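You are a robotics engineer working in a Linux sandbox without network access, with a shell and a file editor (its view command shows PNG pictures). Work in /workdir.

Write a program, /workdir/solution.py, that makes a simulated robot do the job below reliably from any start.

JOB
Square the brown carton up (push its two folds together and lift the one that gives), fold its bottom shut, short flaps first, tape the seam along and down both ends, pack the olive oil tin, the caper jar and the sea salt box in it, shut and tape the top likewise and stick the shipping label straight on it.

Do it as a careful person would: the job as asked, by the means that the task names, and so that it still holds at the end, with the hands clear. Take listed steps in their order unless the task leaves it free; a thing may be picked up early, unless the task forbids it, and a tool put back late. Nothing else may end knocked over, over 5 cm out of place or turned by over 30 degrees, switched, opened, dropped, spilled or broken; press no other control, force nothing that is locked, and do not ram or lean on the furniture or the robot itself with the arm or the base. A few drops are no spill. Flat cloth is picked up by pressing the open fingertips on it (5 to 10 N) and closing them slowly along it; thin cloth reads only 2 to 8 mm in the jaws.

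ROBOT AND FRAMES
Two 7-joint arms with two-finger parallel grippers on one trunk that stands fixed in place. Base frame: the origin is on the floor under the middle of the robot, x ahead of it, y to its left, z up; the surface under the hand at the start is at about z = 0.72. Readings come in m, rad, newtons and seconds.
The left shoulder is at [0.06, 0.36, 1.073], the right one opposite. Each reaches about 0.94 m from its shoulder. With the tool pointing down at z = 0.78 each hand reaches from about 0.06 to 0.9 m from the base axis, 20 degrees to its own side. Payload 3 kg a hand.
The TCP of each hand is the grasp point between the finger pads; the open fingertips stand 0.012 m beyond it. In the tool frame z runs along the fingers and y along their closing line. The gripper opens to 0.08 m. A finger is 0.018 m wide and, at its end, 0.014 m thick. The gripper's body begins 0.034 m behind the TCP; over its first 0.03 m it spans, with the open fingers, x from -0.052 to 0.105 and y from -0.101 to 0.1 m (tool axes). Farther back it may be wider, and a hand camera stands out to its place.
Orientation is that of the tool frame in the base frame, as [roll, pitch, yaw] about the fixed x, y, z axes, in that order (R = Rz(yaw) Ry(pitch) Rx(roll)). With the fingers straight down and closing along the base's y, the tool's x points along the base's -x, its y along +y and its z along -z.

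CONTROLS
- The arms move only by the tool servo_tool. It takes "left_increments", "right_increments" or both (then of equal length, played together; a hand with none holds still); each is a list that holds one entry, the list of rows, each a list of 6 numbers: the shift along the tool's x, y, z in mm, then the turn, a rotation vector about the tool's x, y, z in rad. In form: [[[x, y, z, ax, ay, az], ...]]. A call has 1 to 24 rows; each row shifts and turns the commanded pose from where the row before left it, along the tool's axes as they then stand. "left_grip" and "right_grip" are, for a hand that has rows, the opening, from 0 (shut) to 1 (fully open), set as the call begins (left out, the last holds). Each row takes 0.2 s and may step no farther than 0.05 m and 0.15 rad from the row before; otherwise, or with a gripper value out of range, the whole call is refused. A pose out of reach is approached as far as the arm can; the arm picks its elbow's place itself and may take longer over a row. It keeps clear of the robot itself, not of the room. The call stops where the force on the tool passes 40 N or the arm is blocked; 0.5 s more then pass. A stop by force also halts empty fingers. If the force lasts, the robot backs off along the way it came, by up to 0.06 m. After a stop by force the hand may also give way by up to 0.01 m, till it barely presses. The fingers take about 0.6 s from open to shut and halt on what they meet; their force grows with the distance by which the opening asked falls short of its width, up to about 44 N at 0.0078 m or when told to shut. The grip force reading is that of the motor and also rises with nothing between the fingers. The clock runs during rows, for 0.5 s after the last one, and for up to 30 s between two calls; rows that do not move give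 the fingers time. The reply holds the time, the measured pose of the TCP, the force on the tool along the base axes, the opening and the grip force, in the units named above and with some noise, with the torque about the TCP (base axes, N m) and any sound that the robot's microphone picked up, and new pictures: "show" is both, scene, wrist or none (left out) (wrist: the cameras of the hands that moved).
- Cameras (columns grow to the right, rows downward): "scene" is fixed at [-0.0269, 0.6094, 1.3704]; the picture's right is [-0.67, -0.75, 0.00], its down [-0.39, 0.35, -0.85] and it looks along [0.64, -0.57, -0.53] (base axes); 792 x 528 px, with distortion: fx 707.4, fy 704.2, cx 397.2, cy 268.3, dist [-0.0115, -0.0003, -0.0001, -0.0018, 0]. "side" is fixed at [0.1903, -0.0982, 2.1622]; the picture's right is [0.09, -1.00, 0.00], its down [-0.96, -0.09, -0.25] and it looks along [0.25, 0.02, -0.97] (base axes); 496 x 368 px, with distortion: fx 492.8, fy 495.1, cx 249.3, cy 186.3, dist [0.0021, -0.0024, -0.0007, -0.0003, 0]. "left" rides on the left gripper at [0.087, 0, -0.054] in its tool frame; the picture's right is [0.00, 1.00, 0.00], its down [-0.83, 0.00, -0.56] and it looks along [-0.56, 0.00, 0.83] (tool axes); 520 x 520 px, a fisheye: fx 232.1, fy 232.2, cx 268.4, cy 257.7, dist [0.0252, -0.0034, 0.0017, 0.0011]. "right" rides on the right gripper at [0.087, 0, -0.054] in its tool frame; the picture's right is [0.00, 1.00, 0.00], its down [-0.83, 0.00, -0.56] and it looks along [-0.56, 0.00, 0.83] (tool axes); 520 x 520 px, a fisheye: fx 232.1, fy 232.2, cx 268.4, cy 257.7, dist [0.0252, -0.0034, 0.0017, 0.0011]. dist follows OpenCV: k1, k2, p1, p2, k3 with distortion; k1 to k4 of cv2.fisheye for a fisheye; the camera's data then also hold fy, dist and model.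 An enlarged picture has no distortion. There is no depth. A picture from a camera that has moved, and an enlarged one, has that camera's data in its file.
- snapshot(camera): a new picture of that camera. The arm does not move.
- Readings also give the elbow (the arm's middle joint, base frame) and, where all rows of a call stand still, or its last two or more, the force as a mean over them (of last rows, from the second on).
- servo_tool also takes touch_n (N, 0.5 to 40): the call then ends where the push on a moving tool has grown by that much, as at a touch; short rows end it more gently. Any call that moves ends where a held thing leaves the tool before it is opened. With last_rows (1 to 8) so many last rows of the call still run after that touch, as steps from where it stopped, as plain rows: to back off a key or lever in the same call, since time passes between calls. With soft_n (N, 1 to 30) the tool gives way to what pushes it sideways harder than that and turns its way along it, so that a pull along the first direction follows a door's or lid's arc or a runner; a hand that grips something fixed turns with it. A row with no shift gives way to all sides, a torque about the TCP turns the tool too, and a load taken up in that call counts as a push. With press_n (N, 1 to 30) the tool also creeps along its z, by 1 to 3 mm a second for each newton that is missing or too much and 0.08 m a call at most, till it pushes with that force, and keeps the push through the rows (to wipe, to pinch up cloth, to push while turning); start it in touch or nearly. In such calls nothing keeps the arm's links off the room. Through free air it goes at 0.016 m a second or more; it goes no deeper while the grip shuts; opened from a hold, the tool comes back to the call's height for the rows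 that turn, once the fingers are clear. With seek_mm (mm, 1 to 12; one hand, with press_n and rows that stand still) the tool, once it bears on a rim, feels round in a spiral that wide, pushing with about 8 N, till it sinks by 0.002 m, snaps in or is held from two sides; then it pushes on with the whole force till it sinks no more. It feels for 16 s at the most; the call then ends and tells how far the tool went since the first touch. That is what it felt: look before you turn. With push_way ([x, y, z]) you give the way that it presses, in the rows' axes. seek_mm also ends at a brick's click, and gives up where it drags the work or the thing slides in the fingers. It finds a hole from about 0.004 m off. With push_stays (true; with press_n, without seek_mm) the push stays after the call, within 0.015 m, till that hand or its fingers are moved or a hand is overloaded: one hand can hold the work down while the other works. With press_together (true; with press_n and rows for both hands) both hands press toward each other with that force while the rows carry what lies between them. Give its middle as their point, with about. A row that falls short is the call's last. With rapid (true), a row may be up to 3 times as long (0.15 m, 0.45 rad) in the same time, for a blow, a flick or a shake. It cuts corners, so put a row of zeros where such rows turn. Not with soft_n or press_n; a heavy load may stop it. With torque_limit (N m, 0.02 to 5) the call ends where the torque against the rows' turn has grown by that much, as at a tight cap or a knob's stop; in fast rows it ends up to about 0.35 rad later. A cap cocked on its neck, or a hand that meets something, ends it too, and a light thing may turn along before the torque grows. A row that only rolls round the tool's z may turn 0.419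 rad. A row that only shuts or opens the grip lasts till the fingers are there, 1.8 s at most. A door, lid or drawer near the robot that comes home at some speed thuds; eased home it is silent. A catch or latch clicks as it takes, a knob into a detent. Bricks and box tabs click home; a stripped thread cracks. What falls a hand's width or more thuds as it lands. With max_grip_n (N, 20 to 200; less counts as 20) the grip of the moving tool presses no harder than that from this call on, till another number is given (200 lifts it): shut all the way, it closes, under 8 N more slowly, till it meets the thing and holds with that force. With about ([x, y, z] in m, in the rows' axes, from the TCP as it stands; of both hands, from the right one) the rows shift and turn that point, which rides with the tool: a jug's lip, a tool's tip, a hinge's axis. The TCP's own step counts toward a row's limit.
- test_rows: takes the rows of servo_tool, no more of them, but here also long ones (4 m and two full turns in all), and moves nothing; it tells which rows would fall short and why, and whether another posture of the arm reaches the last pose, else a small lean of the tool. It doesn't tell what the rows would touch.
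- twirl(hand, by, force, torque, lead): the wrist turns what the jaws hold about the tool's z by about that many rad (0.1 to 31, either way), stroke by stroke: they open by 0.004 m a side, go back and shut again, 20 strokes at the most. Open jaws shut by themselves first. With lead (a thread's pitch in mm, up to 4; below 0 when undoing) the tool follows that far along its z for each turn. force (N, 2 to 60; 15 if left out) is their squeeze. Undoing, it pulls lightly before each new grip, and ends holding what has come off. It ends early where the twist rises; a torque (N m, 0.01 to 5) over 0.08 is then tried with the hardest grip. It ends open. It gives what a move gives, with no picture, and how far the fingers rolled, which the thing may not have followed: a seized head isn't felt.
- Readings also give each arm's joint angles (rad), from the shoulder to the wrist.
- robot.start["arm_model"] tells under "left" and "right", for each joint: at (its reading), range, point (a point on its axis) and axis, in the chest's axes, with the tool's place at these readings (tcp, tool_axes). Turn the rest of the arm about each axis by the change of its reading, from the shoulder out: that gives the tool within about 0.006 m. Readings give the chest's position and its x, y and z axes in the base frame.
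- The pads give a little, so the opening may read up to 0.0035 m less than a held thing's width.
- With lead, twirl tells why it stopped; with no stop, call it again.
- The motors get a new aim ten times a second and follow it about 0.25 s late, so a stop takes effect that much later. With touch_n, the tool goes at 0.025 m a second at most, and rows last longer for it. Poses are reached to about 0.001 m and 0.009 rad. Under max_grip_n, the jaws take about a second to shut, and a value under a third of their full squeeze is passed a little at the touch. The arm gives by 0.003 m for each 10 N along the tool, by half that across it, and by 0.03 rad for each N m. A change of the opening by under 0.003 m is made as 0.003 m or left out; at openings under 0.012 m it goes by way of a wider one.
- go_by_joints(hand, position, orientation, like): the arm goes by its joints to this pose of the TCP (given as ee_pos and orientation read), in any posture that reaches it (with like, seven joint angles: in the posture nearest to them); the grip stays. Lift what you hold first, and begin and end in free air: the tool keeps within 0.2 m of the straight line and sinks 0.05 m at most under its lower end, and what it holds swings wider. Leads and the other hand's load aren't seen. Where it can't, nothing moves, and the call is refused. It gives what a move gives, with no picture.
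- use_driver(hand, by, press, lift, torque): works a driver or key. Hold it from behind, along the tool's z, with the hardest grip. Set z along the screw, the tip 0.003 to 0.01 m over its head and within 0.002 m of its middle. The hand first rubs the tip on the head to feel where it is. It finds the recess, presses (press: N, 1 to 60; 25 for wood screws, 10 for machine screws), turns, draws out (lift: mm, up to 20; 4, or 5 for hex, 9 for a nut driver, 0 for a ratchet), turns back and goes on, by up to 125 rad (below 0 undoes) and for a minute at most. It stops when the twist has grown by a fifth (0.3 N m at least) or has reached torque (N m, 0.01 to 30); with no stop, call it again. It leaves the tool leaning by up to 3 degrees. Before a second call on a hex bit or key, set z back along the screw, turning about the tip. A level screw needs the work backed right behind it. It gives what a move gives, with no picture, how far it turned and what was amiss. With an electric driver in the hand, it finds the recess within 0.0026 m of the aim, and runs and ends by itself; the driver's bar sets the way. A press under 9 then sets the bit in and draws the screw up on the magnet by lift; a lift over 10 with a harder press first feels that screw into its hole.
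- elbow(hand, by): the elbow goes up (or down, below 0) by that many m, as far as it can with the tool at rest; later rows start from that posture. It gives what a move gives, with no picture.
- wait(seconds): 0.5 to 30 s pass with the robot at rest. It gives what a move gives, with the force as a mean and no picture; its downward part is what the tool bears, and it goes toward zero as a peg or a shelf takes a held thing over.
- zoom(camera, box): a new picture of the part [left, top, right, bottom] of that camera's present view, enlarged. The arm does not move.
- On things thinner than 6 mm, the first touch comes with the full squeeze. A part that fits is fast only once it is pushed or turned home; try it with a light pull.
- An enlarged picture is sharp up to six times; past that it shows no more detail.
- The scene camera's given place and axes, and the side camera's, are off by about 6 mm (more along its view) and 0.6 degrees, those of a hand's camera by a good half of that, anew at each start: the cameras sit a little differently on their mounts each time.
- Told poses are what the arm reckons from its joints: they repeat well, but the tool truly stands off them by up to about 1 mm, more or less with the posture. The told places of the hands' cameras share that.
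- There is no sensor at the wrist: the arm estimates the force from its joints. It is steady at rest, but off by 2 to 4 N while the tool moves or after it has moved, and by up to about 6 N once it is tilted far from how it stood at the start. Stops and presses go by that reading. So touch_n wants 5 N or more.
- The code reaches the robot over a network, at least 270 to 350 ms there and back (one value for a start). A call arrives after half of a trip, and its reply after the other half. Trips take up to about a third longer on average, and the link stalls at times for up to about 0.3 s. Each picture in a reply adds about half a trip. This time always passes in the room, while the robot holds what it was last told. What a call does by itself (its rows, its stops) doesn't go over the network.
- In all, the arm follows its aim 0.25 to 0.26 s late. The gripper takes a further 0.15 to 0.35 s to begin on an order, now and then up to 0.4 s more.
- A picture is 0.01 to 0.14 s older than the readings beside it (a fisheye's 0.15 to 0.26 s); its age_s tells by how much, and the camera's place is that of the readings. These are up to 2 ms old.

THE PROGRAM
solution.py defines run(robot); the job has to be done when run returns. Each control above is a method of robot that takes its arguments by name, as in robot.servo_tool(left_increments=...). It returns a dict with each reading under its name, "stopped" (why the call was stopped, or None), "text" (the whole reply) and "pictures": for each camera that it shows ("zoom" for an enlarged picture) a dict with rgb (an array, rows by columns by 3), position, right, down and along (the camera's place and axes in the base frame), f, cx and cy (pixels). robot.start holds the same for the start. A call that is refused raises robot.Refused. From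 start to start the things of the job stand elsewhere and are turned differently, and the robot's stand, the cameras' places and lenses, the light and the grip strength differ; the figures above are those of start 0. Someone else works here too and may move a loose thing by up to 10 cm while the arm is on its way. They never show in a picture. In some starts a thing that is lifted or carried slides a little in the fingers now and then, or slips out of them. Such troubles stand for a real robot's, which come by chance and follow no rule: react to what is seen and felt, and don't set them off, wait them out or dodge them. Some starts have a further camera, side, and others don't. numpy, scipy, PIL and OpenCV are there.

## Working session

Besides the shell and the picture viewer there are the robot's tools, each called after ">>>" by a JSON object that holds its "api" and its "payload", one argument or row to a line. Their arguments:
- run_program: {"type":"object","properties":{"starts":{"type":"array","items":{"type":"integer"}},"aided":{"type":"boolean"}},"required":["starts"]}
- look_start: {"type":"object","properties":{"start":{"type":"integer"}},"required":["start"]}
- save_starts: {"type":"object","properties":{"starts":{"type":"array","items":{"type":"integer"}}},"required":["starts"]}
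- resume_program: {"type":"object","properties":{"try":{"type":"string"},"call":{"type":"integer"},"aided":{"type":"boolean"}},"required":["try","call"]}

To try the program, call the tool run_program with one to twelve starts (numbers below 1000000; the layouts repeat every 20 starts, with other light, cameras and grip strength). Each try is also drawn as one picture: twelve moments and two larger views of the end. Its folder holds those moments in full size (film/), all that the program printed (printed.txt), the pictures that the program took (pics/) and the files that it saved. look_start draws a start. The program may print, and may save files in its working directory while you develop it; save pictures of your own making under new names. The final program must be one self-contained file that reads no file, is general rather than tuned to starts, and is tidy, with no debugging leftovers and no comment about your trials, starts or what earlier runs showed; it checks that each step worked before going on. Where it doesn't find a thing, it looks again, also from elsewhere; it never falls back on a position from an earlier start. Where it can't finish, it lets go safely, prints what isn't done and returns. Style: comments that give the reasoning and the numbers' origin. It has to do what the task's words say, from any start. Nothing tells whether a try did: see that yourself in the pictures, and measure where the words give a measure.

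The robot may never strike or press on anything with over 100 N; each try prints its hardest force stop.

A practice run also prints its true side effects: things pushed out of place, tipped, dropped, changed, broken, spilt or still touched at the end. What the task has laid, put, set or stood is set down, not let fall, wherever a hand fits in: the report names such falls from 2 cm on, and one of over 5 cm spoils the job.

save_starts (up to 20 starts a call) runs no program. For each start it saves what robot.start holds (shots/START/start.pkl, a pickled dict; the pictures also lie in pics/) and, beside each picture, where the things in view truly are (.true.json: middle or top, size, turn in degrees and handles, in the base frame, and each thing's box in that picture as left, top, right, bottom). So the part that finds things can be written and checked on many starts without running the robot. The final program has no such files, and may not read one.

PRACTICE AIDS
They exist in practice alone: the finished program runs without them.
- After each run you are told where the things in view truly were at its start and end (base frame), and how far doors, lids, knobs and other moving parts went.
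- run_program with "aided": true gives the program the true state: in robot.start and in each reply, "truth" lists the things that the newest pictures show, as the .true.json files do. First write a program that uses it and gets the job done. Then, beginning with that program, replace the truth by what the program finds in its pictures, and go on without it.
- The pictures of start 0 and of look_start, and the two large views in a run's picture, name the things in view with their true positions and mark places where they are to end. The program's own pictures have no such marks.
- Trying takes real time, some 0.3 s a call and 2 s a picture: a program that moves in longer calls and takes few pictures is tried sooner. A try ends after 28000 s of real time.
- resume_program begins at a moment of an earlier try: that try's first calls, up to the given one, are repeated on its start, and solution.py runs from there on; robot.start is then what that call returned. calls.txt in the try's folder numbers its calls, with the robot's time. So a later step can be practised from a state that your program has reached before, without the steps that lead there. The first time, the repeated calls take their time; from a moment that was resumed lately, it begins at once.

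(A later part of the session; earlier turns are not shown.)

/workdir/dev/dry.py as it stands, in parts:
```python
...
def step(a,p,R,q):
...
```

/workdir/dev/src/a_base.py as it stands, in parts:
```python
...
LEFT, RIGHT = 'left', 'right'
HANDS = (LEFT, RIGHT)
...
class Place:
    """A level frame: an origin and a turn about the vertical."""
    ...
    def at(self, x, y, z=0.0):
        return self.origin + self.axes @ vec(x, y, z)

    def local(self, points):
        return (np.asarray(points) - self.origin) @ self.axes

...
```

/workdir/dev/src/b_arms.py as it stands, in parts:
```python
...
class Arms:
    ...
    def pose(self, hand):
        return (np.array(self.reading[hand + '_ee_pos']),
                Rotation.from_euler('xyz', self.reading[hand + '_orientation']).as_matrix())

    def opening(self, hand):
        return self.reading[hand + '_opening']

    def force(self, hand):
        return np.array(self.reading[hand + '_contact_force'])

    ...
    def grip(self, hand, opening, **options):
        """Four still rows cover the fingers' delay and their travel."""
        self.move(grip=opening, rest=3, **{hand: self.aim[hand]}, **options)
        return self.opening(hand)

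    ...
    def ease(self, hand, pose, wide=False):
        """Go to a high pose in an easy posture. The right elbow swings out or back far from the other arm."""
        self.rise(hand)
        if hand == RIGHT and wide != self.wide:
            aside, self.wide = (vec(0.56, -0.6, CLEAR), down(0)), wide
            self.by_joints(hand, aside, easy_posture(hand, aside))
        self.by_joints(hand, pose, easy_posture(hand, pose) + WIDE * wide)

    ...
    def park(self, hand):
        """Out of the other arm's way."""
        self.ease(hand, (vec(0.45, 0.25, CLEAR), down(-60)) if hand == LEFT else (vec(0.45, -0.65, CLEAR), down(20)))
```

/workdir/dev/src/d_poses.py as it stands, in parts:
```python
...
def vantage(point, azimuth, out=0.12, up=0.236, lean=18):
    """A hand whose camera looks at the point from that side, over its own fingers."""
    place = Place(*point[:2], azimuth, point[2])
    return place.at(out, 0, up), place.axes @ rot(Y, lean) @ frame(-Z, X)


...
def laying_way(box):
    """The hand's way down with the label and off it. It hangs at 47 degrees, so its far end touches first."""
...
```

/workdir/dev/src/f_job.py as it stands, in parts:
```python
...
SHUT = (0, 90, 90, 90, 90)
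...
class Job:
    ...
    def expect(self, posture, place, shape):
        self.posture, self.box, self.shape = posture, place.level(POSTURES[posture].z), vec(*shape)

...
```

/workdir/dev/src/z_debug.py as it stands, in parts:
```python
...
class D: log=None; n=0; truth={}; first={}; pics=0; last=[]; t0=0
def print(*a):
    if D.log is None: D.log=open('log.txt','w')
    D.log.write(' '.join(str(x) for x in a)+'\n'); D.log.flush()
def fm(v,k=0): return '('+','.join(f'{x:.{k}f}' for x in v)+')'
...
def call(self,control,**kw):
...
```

View /workdir/runs/090_start129/film.png

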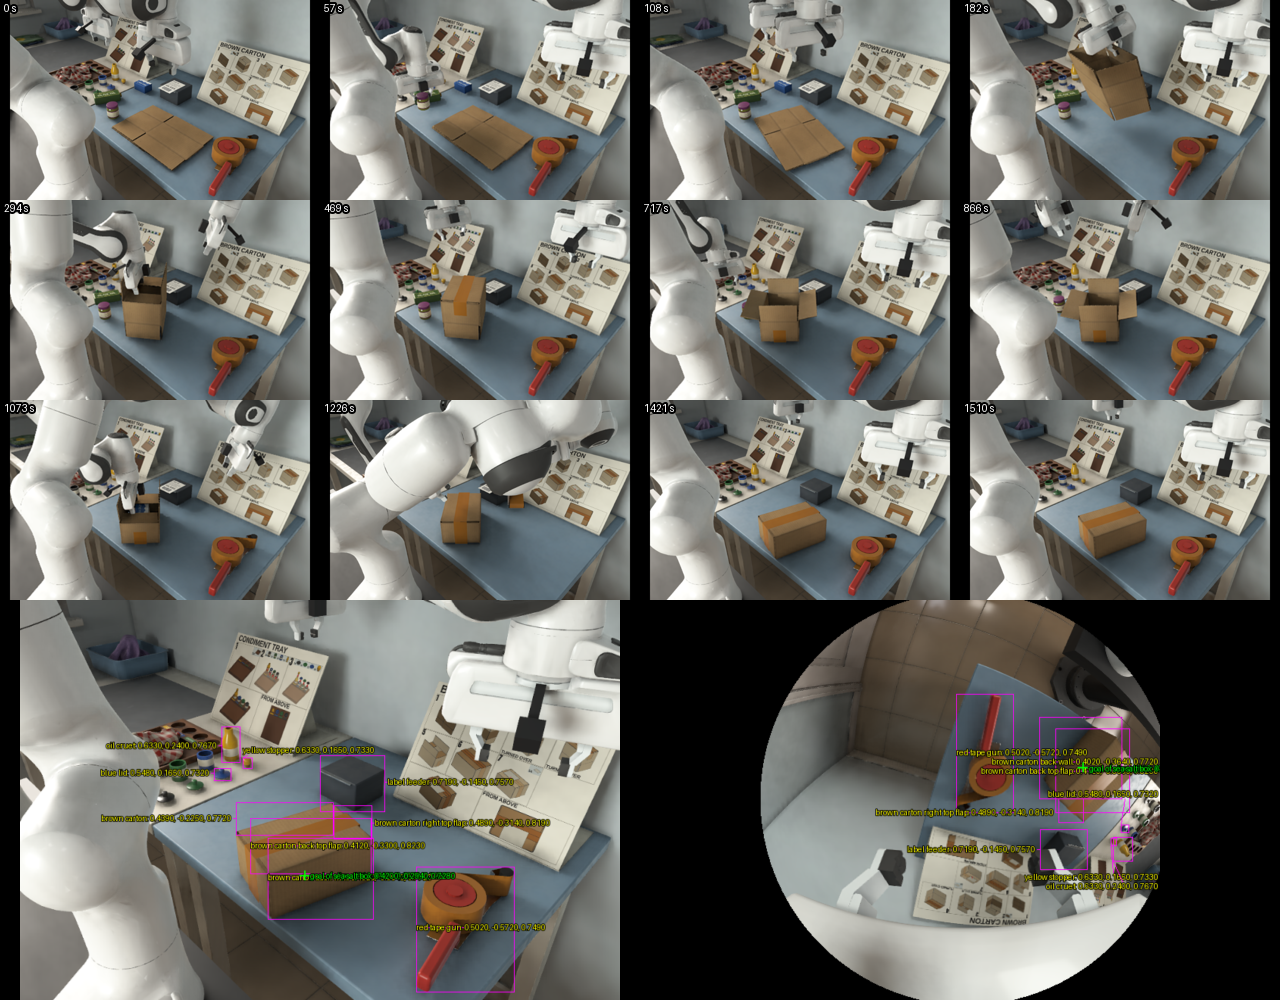

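```bash
cd /workdir/dev; sed -n '/\[15\]/,/TROUBLE2/p' ../runs/090_start129/log.txt | cut -c1-170; ./Q 090 129 556 592 L | cut -c1-100; ls ../runs/090_start129 | grep "^v5[5-9].*png\|^y2" | tr '\n' ' '; grep -h "  label (" ../runs/0[78]*/log.txt | cut -c1-70 | sort | uniq | wc -l
```

```text
[15] sticking the label on #536 t1262
  #541 see (448,-209,44.2) d(-0,-0) (-0,90,90,90,90) a0.81 e(-0.0,0.3,0.3)max1.1 dyaw0.2 kbf=90 ktf=90 fbf=90 ftf=90 lbf=90 ltf=90 lw=89 rtf=90
  find_label bel None 
  label None true (220.6,-125.0,-27.8) -44 tilt 0
  plan_labelling (423,-296,-15.8)  0.6s
  hover v544l (-0.6,-0.0) 0.2 a0.73 b0.05
  #553 moved olive oil tin (462,-193,746)->(442,-299,746) yaw164.0 tilt3
  #553 moved caper jar (397,-259,760)->(353,-275,760) yaw-50.0 tilt0
  #553 moved sea salt box (452,-204,786)->(428,-296,786) yaw-15.0 tilt3
  #554 see (421,-294,-15.9) d(-3,1) (-1,90,90,90,90) a0.86 e(-0.1,0.4,0.3)max1.0 dyaw0.1 kbf=90 ktf=90 fbf=90 ftf=90 lbf=90 ltf=90 lw=89 rtf=90
  plan_labelling (421,-294,-15.9)  0.0s
  #559 moved red tape gun (605,-54,964)->(502,-572,749) yaw11.0 tilt0
  find_label bel (693,-145,-0.3) e(-0.0,0.1,-0.3)
  #591 see (421,-294,-15.9) d(0,0) (-1,90,90,90,90) a0.84 e(0.0,0.2,0.3)max1.0 dyaw0.1 kbf=90 ktf=90 fbf=90 ftf=90 lbf=90 ltf=90 lw=89 rtf=90
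  find_label bel None 
  label None true (17.0,131.0,-102.8) 90 tilt 180
sticking the label on: the label is not on the carton
  TROUBLE2 #591 stick_label:2511 
556 1299 go_by (354,-197,1060) F(-1,-0,-0) o80.0 q(0.91,0.12,0.19,2.05,-0.10,0.67,0.19)
557 1301 servo (355,-197,1099) F(-0,-0,-1) o80.0 q(0.90,0.08,0.20,2.00,-0.08,0.76,0.18)
558 1304 go_by (645,-108,960) F(0,-0,-1) o80.0 q(0.64,0.75,0.05,1.24,-0.04,1.15,0.02)
560 1306 servo (643,-106,1100) F(1,1,-2) o80.0 q(0.64,0.71,0.06,0.95,-0.04,1.48,0.01)
561 1311 servo (606,-144,844) F(-2,-1,-1) o40.0 q(1.11,0.81,-0.37,1.66,-1.44,0.46,0.63)
562 1312 servo (606,-144,808) F(-1,-0,-2) o40.0 q(1.11,0.89,-0.37,1.61,-1.47,0.45,0.69)
563 1315 servo (646,-144,814) F(-1,-1,-2) o40.0 q(1.03,0.95,-0.35,1.49,-1.41,0.43,0.59)
564 1317 servo (647,-144,814) F(2,-1,-0) o0.5 q(1.03,0.95,-0.36,1.49,-1.42,0.43,0.59)
565 1323 servo (578,-144,892) F(0,-1,-3) o0.5 q(1.17,0.67,-0.38,1.78,-1.41,0.50,0.58)
566 1326 servo (566,-143,945) F(-1,-1,-2) o0.5 q(1.18,0.54,-0.36,1.84,-1.35,0.54,0.47)
567 1327 go_by (566,-143,945) F(-1,-1,-2) o0.5 q(1.18,0.54,-0.36,1.84,-1.35,0.54,0.48)
568 1331 servo (412,-254,941) F(-0,-0,-3) o0.5 q(1.34,0.52,-0.24,1.86,-1.44,0.58,0.52)
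569 1336 servo (392,-249,860) F(-2,1,-1) o0.5 q(1.28,0.63,-0.18,1.84,-1.28,0.48,0.43)
570 1338 servo (394,-249,852) F(0,0,-0) o0.5 q(1.16,0.64,-0.07,1.83,-1.05,0.47,0.17)
571 1340 servo (394,-249,851) F(-1,0,-2) o12.4 q(1.15,0.64,-0.07,1.83,-1.05,0.46,0.17)
572 1344 servo (365,-241,854) F(1,-1,-1) o12.4 q(1.19,0.59,-0.07,1.90,-1.08,0.47,0.24)
573 1347 servo (351,-238,935) F(-0,-1,-1) o12.4 q(0.98,0.43,0.18,1.91,-0.57,0.66,-0.28)
574 1348 servo (352,-237,1102) F(-1,-0,-0) o12.4 q(0.94,0.23,0.26,1.76,-0.41,0.98,-0.46)
575 1352 servo (467,-269,872) F(1,1,-0) o30.4 q(0.70,0.92,0.44,1.26,-0.40,1.05,-2.24)
576 1354 servo (467,-270,853) F(1,0,-1) o30.4 q(0.70,0.94,0.43,1.26,-0.41,1.02,-2.23)
577 1356 servo (466,-269,838) F(-1,3,9) o30.6 q(0.71,0.97,0.42,1.26,-0.41,1.00,-2.23)
578 1357 servo (466,-270,873) F(1,-1,-2) o30.4 q(0.70,0.92,0.44,1.26,-0.40,1.05,-2.23)
579 1359 servo (430,-259,873) F(2,-1,-0) o30.4 q(0.68,0.82,0.46,1.45,-0.40,0.97,-2.17)
580 1360 servo (430,-259,853) F(1,0,-1) o30.4 q(0.69,0.85,0.45,1.44,-0.41,0.95,-2.17)
581 1362 servo (430,-259,838) F(-0,4,8) o30.4 q(0.69,0.88,0.44,1.44,-0.43,0.92,-2.16)
582 1364 servo (430,-259,873) F(1,1,-2) o30.4 q(0.68,0.82,0.46,1.44,-0.41,0.98,-2.17)
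583 1365 servo (398,-250,873) F(2,0,-1) o30.4 q(0.67,0.75,0.48,1.58,-0.41,0.92,-2.12)
584 1366 servo (398,-250,854) F(2,0,1) o30.4 q(0.68,0.78,0.47,1.57,-0.42,0.89,-2.12)
585 1369 servo (398,-250,838) F(0,5,9) o30.4 q(0.69,0.81,0.46,1.57,-0.43,0.87,-2.11)
586 1370 servo (399,-250,873) F(0,0,-1) o30.4 q(0.69,0.74,0.46,1.57,-0.39,0.92,-2.14)
587 1372 servo (399,-251,1101) F(2,0,-1) o30.4 q(0.66,0.54,0.56,1.31,-0.28,1.37,-2.21)
588 1377 go_by (351,-196,1061) F(2,-2,-0) o30.4 q(0.85,0.11,0.26,2.06,-0.12,0.67,0.22)
589 1380 go_by (351,-196,1061) F(0,-1,-1) o30.4 q(0.84,0.11,0.26,2.06,-0.11,0.67,0.22)
v553l.png v554r.png v559l.png v590l.png v591r.png v599l.png y2_left.png y2_right.png y2_scene.png 23
```

```bash
cd /workdir/dev; ./M @90_129 3 520 v559l v590l y2_left; cat > /tmp/l.py <<'E'
import glob,re
for d in sorted(glob.glob('/workdir/runs/0[789]*')):
    try: L=open(d+'/log.txt').read()
    except: continue
    m=re.findall(r"  label \('?\((.*?)\)'?, (.*?)\) true (.*)",L); y=re.findall(r"plan_labelling \((.*?)\)",L)
    if m: print(d[14:].replace('_start',':'),y[-1] if y else '',m[-1][2].replace(' tilt',''),end=' | ')
E
python /tmp/l.py; cat ../runs/090_start129/printed.txt | head
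```

```text
074:2 502,-189,31.6 (1.7,32.3,2.1) 0 0 | 079:100 448,-147,45.2 (0.0,34.6,2.1) -0 0 | 079:103 476,-283,9.8 (0.1,34.8,2.1) 1 0 | 079:107 491,-289,33.3 (-0.3,35.2,2.1) 1 0 | 079:108 484,-173,51.0 (-0.2,35.1,2.1) -0 0 | 079:109 434,-301,-2.1 (2.9,36.4,2.1) -0 0 | 079:110 411,-202,9.1 (-0.9,34.9,2.1) -0 0 | 079:111 490,-288,33.3 (4.9,34.9,2.1) 1 0 | 079:115 469,-6,5.6 (1.5,34.2,2.1) 0 0 | 081:121 451,-250,3.5 (0.6,35.0,2.1) 1 0 | 081:122 522,-242,40.4 (3.5,33.8,2.1) 0 1 | 081:130 373,-187,0.8 (2.5,35.1,2.1) 0 0 | 081:132 442,-185,14.4 (6.2,35.8,2.1) 0 0 | 081:134 412,-219,1.0 (2.9,34.1,2.1) 0 0 | 081:136 472,-290,-5.2 (5.2,35.1,2.1) 0 0 | 081:137 445,-225,-4.8 (7.7,35.3,2.1) 1 0 | 081:138 411,-184,2.3 (1.5,35.0,2.1) -0 0 | 081:139 530,-256,39.4 (6.3,34.9,2.1) 1 0 | 
```

View /tmp/a.jpg

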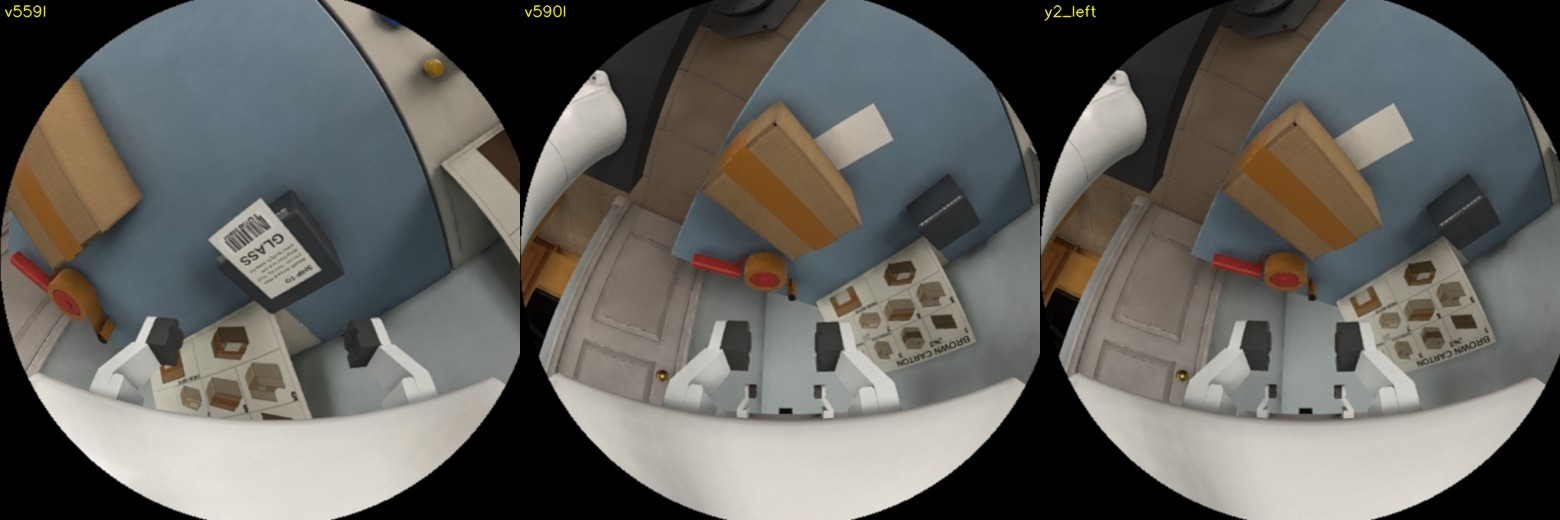

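```bash
cd /workdir/dev; grep -n "^55[6-9] \|^56[0-1] " ../runs/090_start129/calls.txt | cut -c1-60; ./Q 090 129 533 537 L | cut -c1-50; cat > x8.py <<'E'
def do(self,name,step): step()
Job.do=do
_ll=Job.lay_label
def lay_label(self):
    mv=self.arms.move
    def move(**k):
        r=mv(**k)
        for c in ('right',):
            p=self.arms.call('snapshot',camera=c); cv2.imwrite(f'f{D.n}.png',cv2.resize(p['pictures'][c]['rgb'][130:390,140:400,::-1],(520,520),interpolation=cv2.INTER_CUBIC))
        t=[t for t in p.get('truth',[]) if t['name']=='shipping label']
        print('  f',D.n,fm(self.box.local(self.arms.pose(LEFT)[0])*1000),'o%.1f'%(self.arms.opening(LEFT)*1000),fm(self.arms.force(LEFT)),t and (fm(self.box.local(t[0]['centre'])*1000,1),round(t[0]['yaw']-self.box.yaw),t[0]['tilt'],t[0].get('foot_top_z'))); return r
    self.arms.ease(RIGHT,vantage(self.box.at(0,0.03),self.box.yaw-70,0.2,0.14,25))
    self.arms.move=move
    try: _ll(self)
    finally: del self.arms.move
    self.arms.park(RIGHT)
Job.lay_label=lay_label
E
./B 090_start129 15 x8.py
```

```text
556:556 1262.2 s go_by_joints
557:557 1262.5 s snapshot
558:558 1263.0 s snapshot
559:559 1264.8 s servo_tool
560:560 1267.3 s go_by_joints
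561:561 1269.9 s go_by_joints
533 1259 go_by (513,-37,983) F(1,0,-1) o80.0 q(0.6
534 1262 go_by (513,-37,983) F(1,-0,-0) o80.0 q(0.
537 1265 servo (513,-36,1100) F(1,-1,-1) o80.0 q(0
resume 090_start129 call 536
```

>>> {"api": "resume_program", "payload": {
  "try": "090_start129",
  "call": 558,
  "aided": true
}}

```text
start 129: the program ran to its end; ended at 1394 s after 64 calls; force stops 0; side effects: none; picture: runs/091_start129/film.png
truly, at the start (base frame, m): brown carton middle [0.468, -0.225, 0.722], turned -90.0 degrees; olive oil tin middle [0.466, 0.073, 0.74], turned -25.0 degrees; brown carton inside top [0.423, -0.225, 0.793], turned -90.0 degrees; caper jar middle [0.403, -0.058, 0.753], turned 127.0 degrees; sea salt box middle [0.663, 0.035, 0.74], turned 92.0 degrees; shipping label middle [0.693, -0.145, 0.795], turned -90.0 degrees; green lid middle [0.463, 0.165, 0.732], turned -90.0 degrees; blue lid middle [0.548, 0.165, 0.732], turned -90.0 degrees; oregano pot middle [0.463, 0.24, 0.743], turned -90.0 degrees; salt pot middle [0.548, 0.24, 0.743], turned -90.0 degrees; oil cruet middle [0.633, 0.24, 0.767], turned -90.0 degrees; yellow stopper middle [0.633, 0.165, 0.733], turned -90.0 degrees; black lid middle [0.378, 0.165, 0.732], turned -90.0 degrees; pepper pot middle [0.378, 0.24, 0.743], turned -90.0 degrees; brown carton back wall middle [0.468, -0.365, 0.731], turned to 178.0 degrees (shut 90.0, open 0.0); brown carton back bottom flap middle [0.382, -0.365, 0.731], turned to 0.0 degrees (shut 90.0, open 0.0)
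truly, at the end (base frame, m): brown carton middle [0.439, -0.225, 0.772], turned -16.0 degrees; olive oil tin middle [0.442, -0.298, 0.746], turned 164.0 degrees; brown carton inside top [0.42, -0.294, 0.728], turned -16.0 degrees; sea salt box middle [0.427, -0.295, 0.786], turned -15.0 degrees; shipping label middle [0.431, -0.261, 0.826], turned -106.0 degrees; brown carton left top flap middle [0.352, -0.274, 0.819], turned to 89.9 degrees (shut 90.0, open 0.0); brown carton right top flap middle [0.489, -0.314, 0.819], turned to 89.9 degrees (shut 90.0, open 0.0); brown carton front top flap middle [0.429, -0.259, 0.823], turned to 90.2 degrees (shut 90.0, open 0.0); brown carton back top flap middle [0.412, -0.329, 0.823], turned to 90.2 degrees (shut 90.0, open 0.0); brown carton right wall middle [0.523, -0.323, 0.772], turned to 89.1 degrees (shut 90.0, open 0.0); brown carton left wall middle [0.318, -0.265, 0.772], turned to 89.1 degrees (shut 90.0, open 0.0); brown carton back wall middle [0.402, -0.363, 0.772], turned to 90.9 degrees (shut 90.0, open 0.0); brown carton left bottom flap middle [0.352, -0.274, 0.725], turned to 89.7 degrees (shut 90.0, open 0.0); brown carton right bottom flap middle [0.489, -0.314, 0.725], turned to 89.7 degrees (shut 90.0, open 0.0); brown carton back bottom flap middle [0.412, -0.329, 0.722], turned to 90.0 degrees (shut 90.0, open 0.0); red tape gun middle [0.502, -0.572, 0.749], turned 11.0 degrees
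truly, parts that move: brown carton back wall turns from 90 (shut) to 0 (open) degrees: 178 at the start, 90.9 to 178 on the way, 90.9 at the end; brown carton back bottom flap turns from 90 (shut) to 0 (open) degrees: 0 at the start, 0 to 90.1 on the way, 90 at the end; brown carton back top flap turns from 90 (shut) to 0 (open) degrees: -73.9 at the start, -141.2 to 90.4 on the way, 90.2 at the end; brown carton front top flap turns from 90 (shut) to 0 (open) degrees: -77.7 at the start, -143.6 to 90.3 on the way, 90.2 at the end; brown carton left top flap turns from 90 (shut) to 0 (open) degrees: 0 at the start, -1.7 to 108.3 on the way, 89.9 at the end; brown carton right top flap turns from 90 (shut) to 0 (open) degrees: -0.9 at the start, -3.7 to 95.5 on the way, 89.9 at the end; brown carton left wall turns from 90 (shut) to 0 (open) degrees: 88.5 at the start, 88.4 to 89.1 on the way, 89.1 at the end; brown carton right wall turns from 90 (shut) to 0 (open) degrees: 88.5 at the start, 88.4 to 89.1 on the way, 89.1 at the end
```

```bash
cd /workdir/dev; tail -12 ../runs/091_start129/log.txt | cut -c1-170; ./Q 091 129 566 584 L | cut -c1-100; ./M @91_129 3 480 "f5*"
```

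```text
  #554 moved sea salt box (452,-204,786)->(428,-296,786) yaw-16.0 tilt3
  #555 see (421,-295,-16.2) d(-3,1) (-1,90,90,90,90) a0.86 e(-0.2,-0.1,0.3)max0.8 dyaw-0.2 kbf=90 ktf=90 ftf=90 lbf=90 ltf=90 lw=89 rbf=90 rtf=90
  plan_labelling (421,-295,-16.2)  0.1s
  find_label bel (693,-145,-0.3) e(-0.2,0.0,-0.3)
  f 571 (-20,35,117) o0.5 (-2,-0,-1) ('(16.5,34.5,80.2)', -90, 47, [0.864, 0.943])
  f 574 (-38,36,29) o0.5 (1,-1,3) ('(8.2,34.2,17.1)', -90, 1, [0.824, 0.856])
  f 576 (-38,36,29) o12.4 (-1,-0,-1) ('(6.0,34.6,16.1)', -90, 1, [0.825, 0.853])
  f 578 (-69,36,30) o12.4 (1,1,-2) ('(0.7,35.1,3.1)', -90, 3, [0.825, 0.827])
  f 580 (-83,35,111) o12.4 (0,-1,-2) ('(0.7,35.1,3.1)', -90, 3, [0.825, 0.827])
  #600 see (420,-293,-16.1) d(-0,1) (-1,90,90,90,90) a0.79 e(-0.2,0.6,0.3)max1.4 dyaw-0.1 kbf=90 ktf=90 ftf=90 lbf=90 ltf=90 lw=89 rbf=90 rtf=90
  label ('(0.3,34.8)', -0.1) true (1.2,34.1,3.1) 0 tilt 3
DONE t1392
566 1325 servo (578,-145,892) F(-0,-1,-3) o0.5 q(1.16,0.67,-0.37,1.77,-1.42,0.51,0.58)
567 1328 servo (566,-144,945) F(-1,-1,-3) o0.5 q(1.17,0.54,-0.36,1.84,-1.36,0.55,0.48)
568 1329 go_by (566,-144,944) F(-1,-1,-3) o0.5 q(1.17,0.54,-0.36,1.84,-1.36,0.55,0.48)
569 1332 go_by (566,-145,944) F(-1,-1,-3) o0.5 q(1.17,0.54,-0.35,1.83,-1.36,0.55,0.48)
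570 1336 servo (412,-255,940) F(-2,-0,-1) o0.5 q(1.36,0.52,-0.27,1.86,-1.44,0.57,0.53)
572 1342 servo (392,-250,859) F(-0,-2,-1) o0.5 q(1.27,0.63,-0.18,1.84,-1.29,0.48,0.43)
573 1344 servo (394,-250,852) F(1,-1,3) o0.5 q(1.15,0.64,-0.06,1.83,-1.06,0.46,0.18)
575 1347 servo (394,-250,852) F(-1,-0,-1) o12.4 q(1.15,0.64,-0.06,1.83,-1.06,0.46,0.18)
577 1351 servo (364,-241,852) F(1,1,-2) o12.4 q(1.19,0.59,-0.07,1.90,-1.10,0.47,0.25)
579 1354 servo (351,-238,934) F(0,-1,-2) o12.4 q(0.98,0.43,0.19,1.91,-0.58,0.65,-0.27)
581 1357 servo (351,-238,934) F(-0,-0,-1) o12.4 q(0.98,0.43,0.19,1.91,-0.59,0.65,-0.27)
582 1359 go_by (351,-238,934) F(-0,-0,-1) o12.4 q(0.98,0.43,0.19,1.91,-0.58,0.65,-0.27)
583 1361 servo (351,-238,1100) F(0,-1,-2) o12.4 q(0.93,0.23,0.27,1.77,-0.41,0.97,-0.47)
584 1365 servo (466,-271,873) F(1,0,-1) o30.4 q(0.68,0.93,0.47,1.25,-0.43,1.06,-2.23)
```

View /tmp/a.jpg

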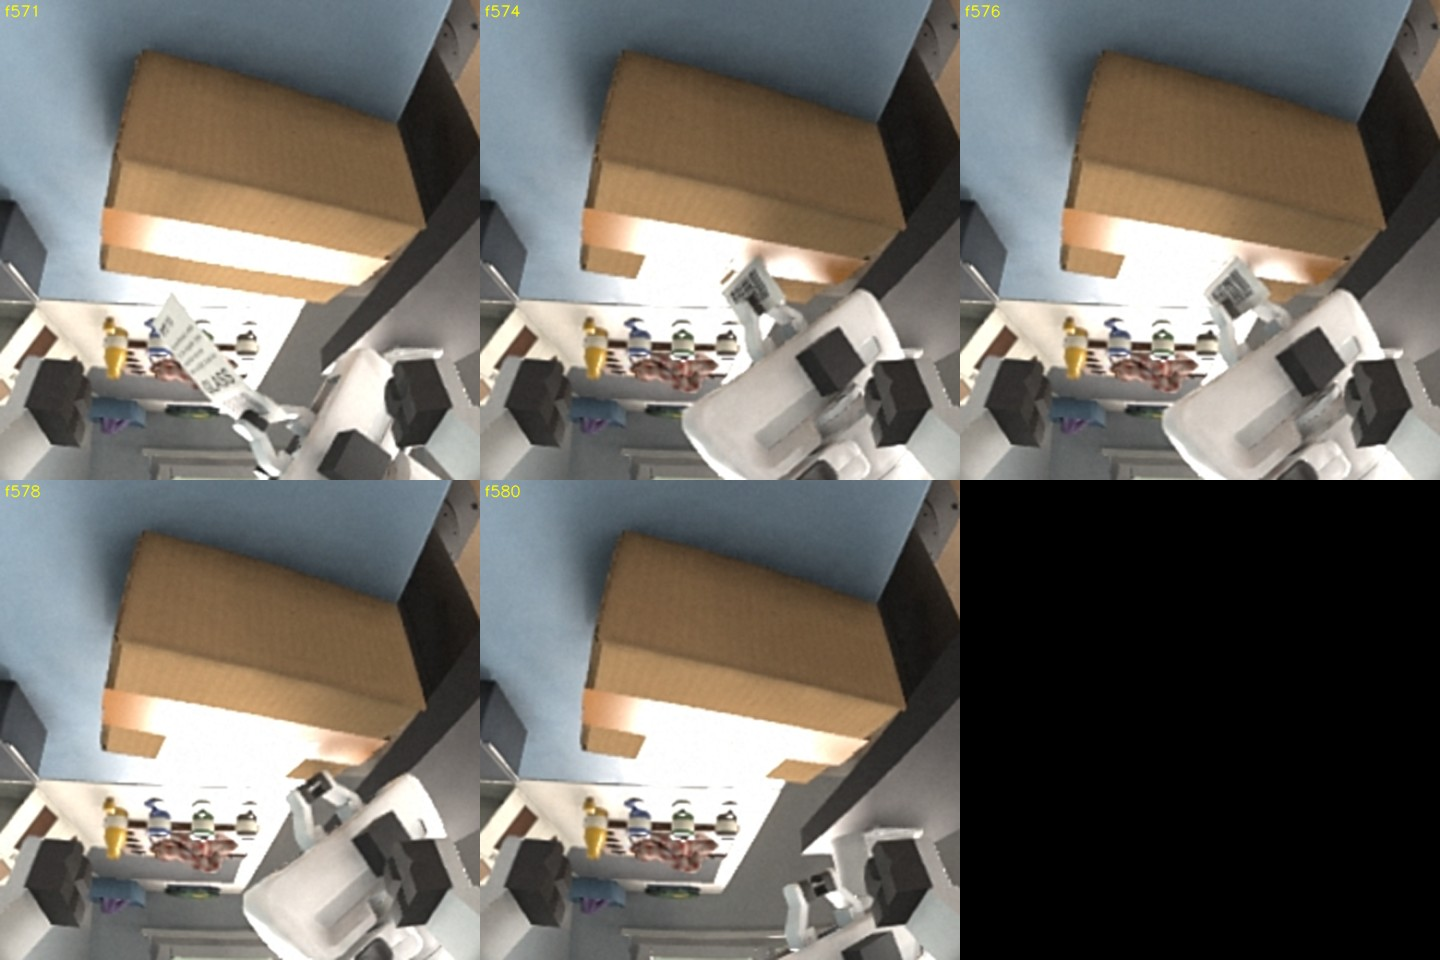

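```bash
cd /workdir/dev; grep "^\[13\]\|^\[14\]" ../runs/090_start129/log.txt; ./Q 090 129 436 446 L | cut -c1-60; grep -n "thud\|heard" ../runs/090_start129/log.txt | tail -5; ls ../runs/090_start129/film ../runs/090_start129/pics | tr '\n' ' ' | cut -c1-600; sed -n 588,596p ../runs/090_start129/calls.txt; for r in 079_start100 081_start121 081_start137 081_start139; do grep -h " o0\.[0-9] q([^)]*) R" ../runs/$r/q.txt | sed 's/.* L([^)]*) F([^)]*) o\([0-9.]*\) .*/\1/' | tr '\n' ' '; echo; done
```

```text
[13] folding the short top flaps #437 t997
[14] shutting and taping the top #457 t1057
438 1001 go_by (381,-103,1128) F(-1,-1,-1) o61.4 q(0.86,-0.1
439 1003 servo (355,-264,974) F(1,-1,-1) o0.0 q(1.08,0.63,0.
440 1005 servo (356,-265,908) F(1,0,-1) o0.0 q(1.03,0.71,0.2
441 1006 servo (354,-266,902) F(-3,3,16) o0.0 q(1.03,0.72,0.
442 1012 servo (393,-229,873) F(-0,-1,2) o0.0 q(1.02,0.73,0.
443 1017 servo (396,-227,823) F(1,-2,3) o0.0 q(0.92,0.76,0.2
444 1021 servo (389,-232,977) F(3,-1,-2) o0.0 q(1.03,0.59,0.
445 1022 servo (389,-232,1100) F(1,-1,-1) o0.0 q(1.05,0.52,0
446 1025 go_by (450,250,1099) F(2,-1,-0) o0.0 q(0.27,-0.46,0
66:  #515 servo heard: rip, rip, snap, rip
67:  #517 servo heard: snap
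../runs/090_start129/film: 00_0s.png 01_57s.png 02_108s.png 03_182s.png 04_294s.png 05_469s.png 06_717s.png 07_866s.png 08_1073s.png 09_1226s.png 10_1421s.png 11_1510s.png  ../runs/090_start129/pics: 377_right.json 377_right.png 381_left.json 381_left.png 382_right.json 382_right.png 383_scene.json 383_scene.png 384_left.json 384_left.png 385_right.json 385_right.png 388_left.json 388_left.png 389_right.json 389_right.png 392_left.json 392_left.png 393_right.json 393_right.png 396_left.json 396_left.png 400_left.json 400_left.png 404_left.json 404_left.png 405_right.json 405_right.png 415_left
588 1326.2 s servo_tool
589 1327.2 s go_by_joints
590 1330.7 s servo_tool
591 1336.3 s servo_tool
592 1338.5 s servo_tool
593 1340.3 s servo_tool
594 1343.7 s servo_tool
595 1346.6 s servo_tool
596 1348.3 s servo_tool
0.0 0.0 0.0 0.0 0.0 0.0 0.0 0.0 0.0 0.0 0.0 0.0 0.0 0.0 0.0 0.0 0.0 0.0 0.0 0.4 0.4 0.4 0.4 0.4 0.4 0.4 0.4 
0.0 0.0 0.0 0.0 0.0 0.0 0.0 0.0 0.0 0.0 0.0 0.0 0.0 0.0 0.0 0.0 0.0 0.0 0.0 0.5 0.5 0.5 0.5 0.5 0.5 0.5 
0.0 0.0 0.0 0.0 0.0 0.0 0.0 0.0 0.0 0.0 0.0 0.0 0.0 0.0 0.0 0.0 0.0 0.0 0.0 0.2 0.2 0.2 0.2 0.2 0.2 0.3 
0.0 0.0 0.0 0.0 0.0 0.0 0.0 0.0 0.0 0.0 0.0 0.0 0.0 0.0 0.0 0.0 0.0 0.0 0.0 0.4 0.4 0.4 0.4 0.4 0.4 0.8 
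```

```bash
cd /workdir/dev; cat > x9.py <<'E'
def do(self,name,step): step()
Job.do=do
def stick(self):
    arms=self.arms; arms.aim={h:arms.pose(h) for h in HANDS}; self.expect('upright',Place(.421,-.294,-15.9),SHUT)
    def look():
        ts=[]
        for c in ('right','left'):
            p=arms.call('snapshot',camera=c); cv2.imwrite(f'f{D.n}.png',p['pictures'][c]['rgb'][...,::-1]); ts+=[t for t in p.get('truth',[]) if t['name']=='shipping label']
        t=ts
        print('  f',D.n,fm(self.box.local(arms.pose(LEFT)[0])*1000),'o%.1f'%(arms.opening(LEFT)*1000),fm(arms.force(LEFT)),t and (fm(self.box.local(t[0]['centre'])*1000,1),round(t[0]['yaw']-self.box.yaw),t[0]['tilt'],t[0].get('foot_top_z')))
    down_way, off_way = laying_way(self.box)
    arms.ease(RIGHT,vantage(self.box.at(0,0.03),self.box.yaw-70,0.2,0.14,25))
    look(); arms.grip(LEFT, 0.012); look()
    arms.move(left=off_way[0], step=0.003, rest=2); look()
    arms.move(left=off_way[1:], step=0.01); look()
Job.stick_label=stick
E
./B 090_start129 15 x9.py
```

```text
resume 090_start129 call 536
```

>>> {"api": "resume_program", "payload": {
  "try": "090_start129",
  "call": 592,
  "aided": true
}}

```text
start 129: the program ran to its end; ended at 1355 s after 13 calls; force stops 0; side effects: none; picture: runs/092_start129/film.png
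truly, at the start (base frame, m): brown carton middle [0.468, -0.225, 0.722], turned -90.0 degrees; olive oil tin middle [0.466, 0.073, 0.74], turned -25.0 degrees; brown carton inside top [0.423, -0.225, 0.793], turned -90.0 degrees; caper jar middle [0.403, -0.058, 0.753], turned 127.0 degrees; sea salt box middle [0.663, 0.035, 0.74], turned 92.0 degrees; shipping label middle [0.693, -0.145, 0.795], turned -90.0 degrees; green lid middle [0.463, 0.165, 0.732], turned -90.0 degrees; blue lid middle [0.548, 0.165, 0.732], turned -90.0 degrees; oregano pot middle [0.463, 0.24, 0.743], turned -90.0 degrees; salt pot middle [0.548, 0.24, 0.743], turned -90.0 degrees; oil cruet middle [0.633, 0.24, 0.767], turned -90.0 degrees; yellow stopper middle [0.633, 0.165, 0.733], turned -90.0 degrees; black lid middle [0.378, 0.165, 0.732], turned -90.0 degrees; pepper pot middle [0.378, 0.24, 0.743], turned -90.0 degrees; brown carton back wall middle [0.468, -0.365, 0.731], turned to 178.0 degrees (shut 90.0, open 0.0); brown carton back bottom flap middle [0.382, -0.365, 0.731], turned to 0.0 degrees (shut 90.0, open 0.0)
truly, at the end (base frame, m): brown carton middle [0.439, -0.225, 0.772], turned -16.0 degrees; shipping label middle [0.429, -0.261, 0.825], turned -105.0 degrees; brown carton left top flap middle [0.352, -0.275, 0.819], turned to 89.9 degrees (shut 90.0, open 0.0); brown carton front top flap middle [0.43, -0.259, 0.823], turned to 90.2 degrees (shut 90.0, open 0.0); brown carton back top flap middle [0.412, -0.329, 0.823], turned to 90.2 degrees (shut 90.0, open 0.0); brown carton left wall middle [0.318, -0.266, 0.772], turned to 89.1 degrees (shut 90.0, open 0.0); brown carton right top flap middle [0.489, -0.314, 0.819], turned to 89.9 degrees (shut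 90.0, open 0.0); brown carton back wall middle [0.402, -0.364, 0.772], turned to 90.9 degrees (shut 90.0, open 0.0); brown carton back bottom flap middle [0.412, -0.329, 0.722], turned to 90.0 degrees (shut 90.0, open 0.0); brown carton right wall middle [0.524, -0.323, 0.772], turned to 89.1 degrees (shut 90.0, open 0.0); red tape gun middle [0.502, -0.572, 0.749], turned 11.0 degrees; label feeder middle [0.719, -0.145, 0.757], turned -90.0 degrees
truly, parts that move: brown carton back wall turns from 90 (shut) to 0 (open) degrees: 178 at the start, 90.9 to 178 on the way, 90.9 at the end; brown carton back bottom flap turns from 90 (shut) to 0 (open) degrees: 0 at the start, 0 to 90 on the way, 90 at the end; brown carton left top flap turns from 90 (shut) to 0 (open) degrees: 90 at the start, 89.9 to 90 on the way, 89.9 at the end; brown carton right top flap turns from 90 (shut) to 0 (open) degrees: 90 at the start, 89.9 to 90 on the way, 89.9 at the end; brown carton left wall turns from 90 (shut) to 0 (open) degrees: 89.1 at the start, 89.1 to 89.1 on the way, 89.1 at the end; brown carton right wall turns from 90 (shut) to 0 (open) degrees: 89.1 at the start, 89.1 to 89.1 on the way, 89.1 at the end; brown carton front top flap turns from 90 (shut) to 0 (open) degrees: 90.3 at the start, 90.2 to 90.3 on the way, 90.2 at the end; brown carton back top flap turns from 90 (shut) to 0 (open) degrees: 90.3 at the start, 90.2 to 90.3 on the way, 90.2 at the end
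```

```bash
cd /workdir/dev; tail -6 ../runs/092_start129/log.txt | cut -c1-170; ./M @92_129 4 400 "f5*"
```

```text
[15] sticking the label on #537 t1340
  f 540 (-39,36,29) o0.5 (-1,-0,-1) ('(6.9,34.2,17.1)', -89, 0, [0.825, 0.856])
  f 543 (-39,36,29) o12.4 (-2,-0,-2) ('(5.0,33.6,16.1)', -89, 1, [0.825, 0.853])
  f 546 (-67,36,30) o12.4 (0,1,-2) ('(-1.3,33.9,2.1)', -89, 0, [0.825, 0.825])
  f 549 (-81,37,111) o12.4 (0,-0,-3) ('(-1.3,33.9,2.1)', -89, 0, [0.825, 0.825])
DONE t1354
```

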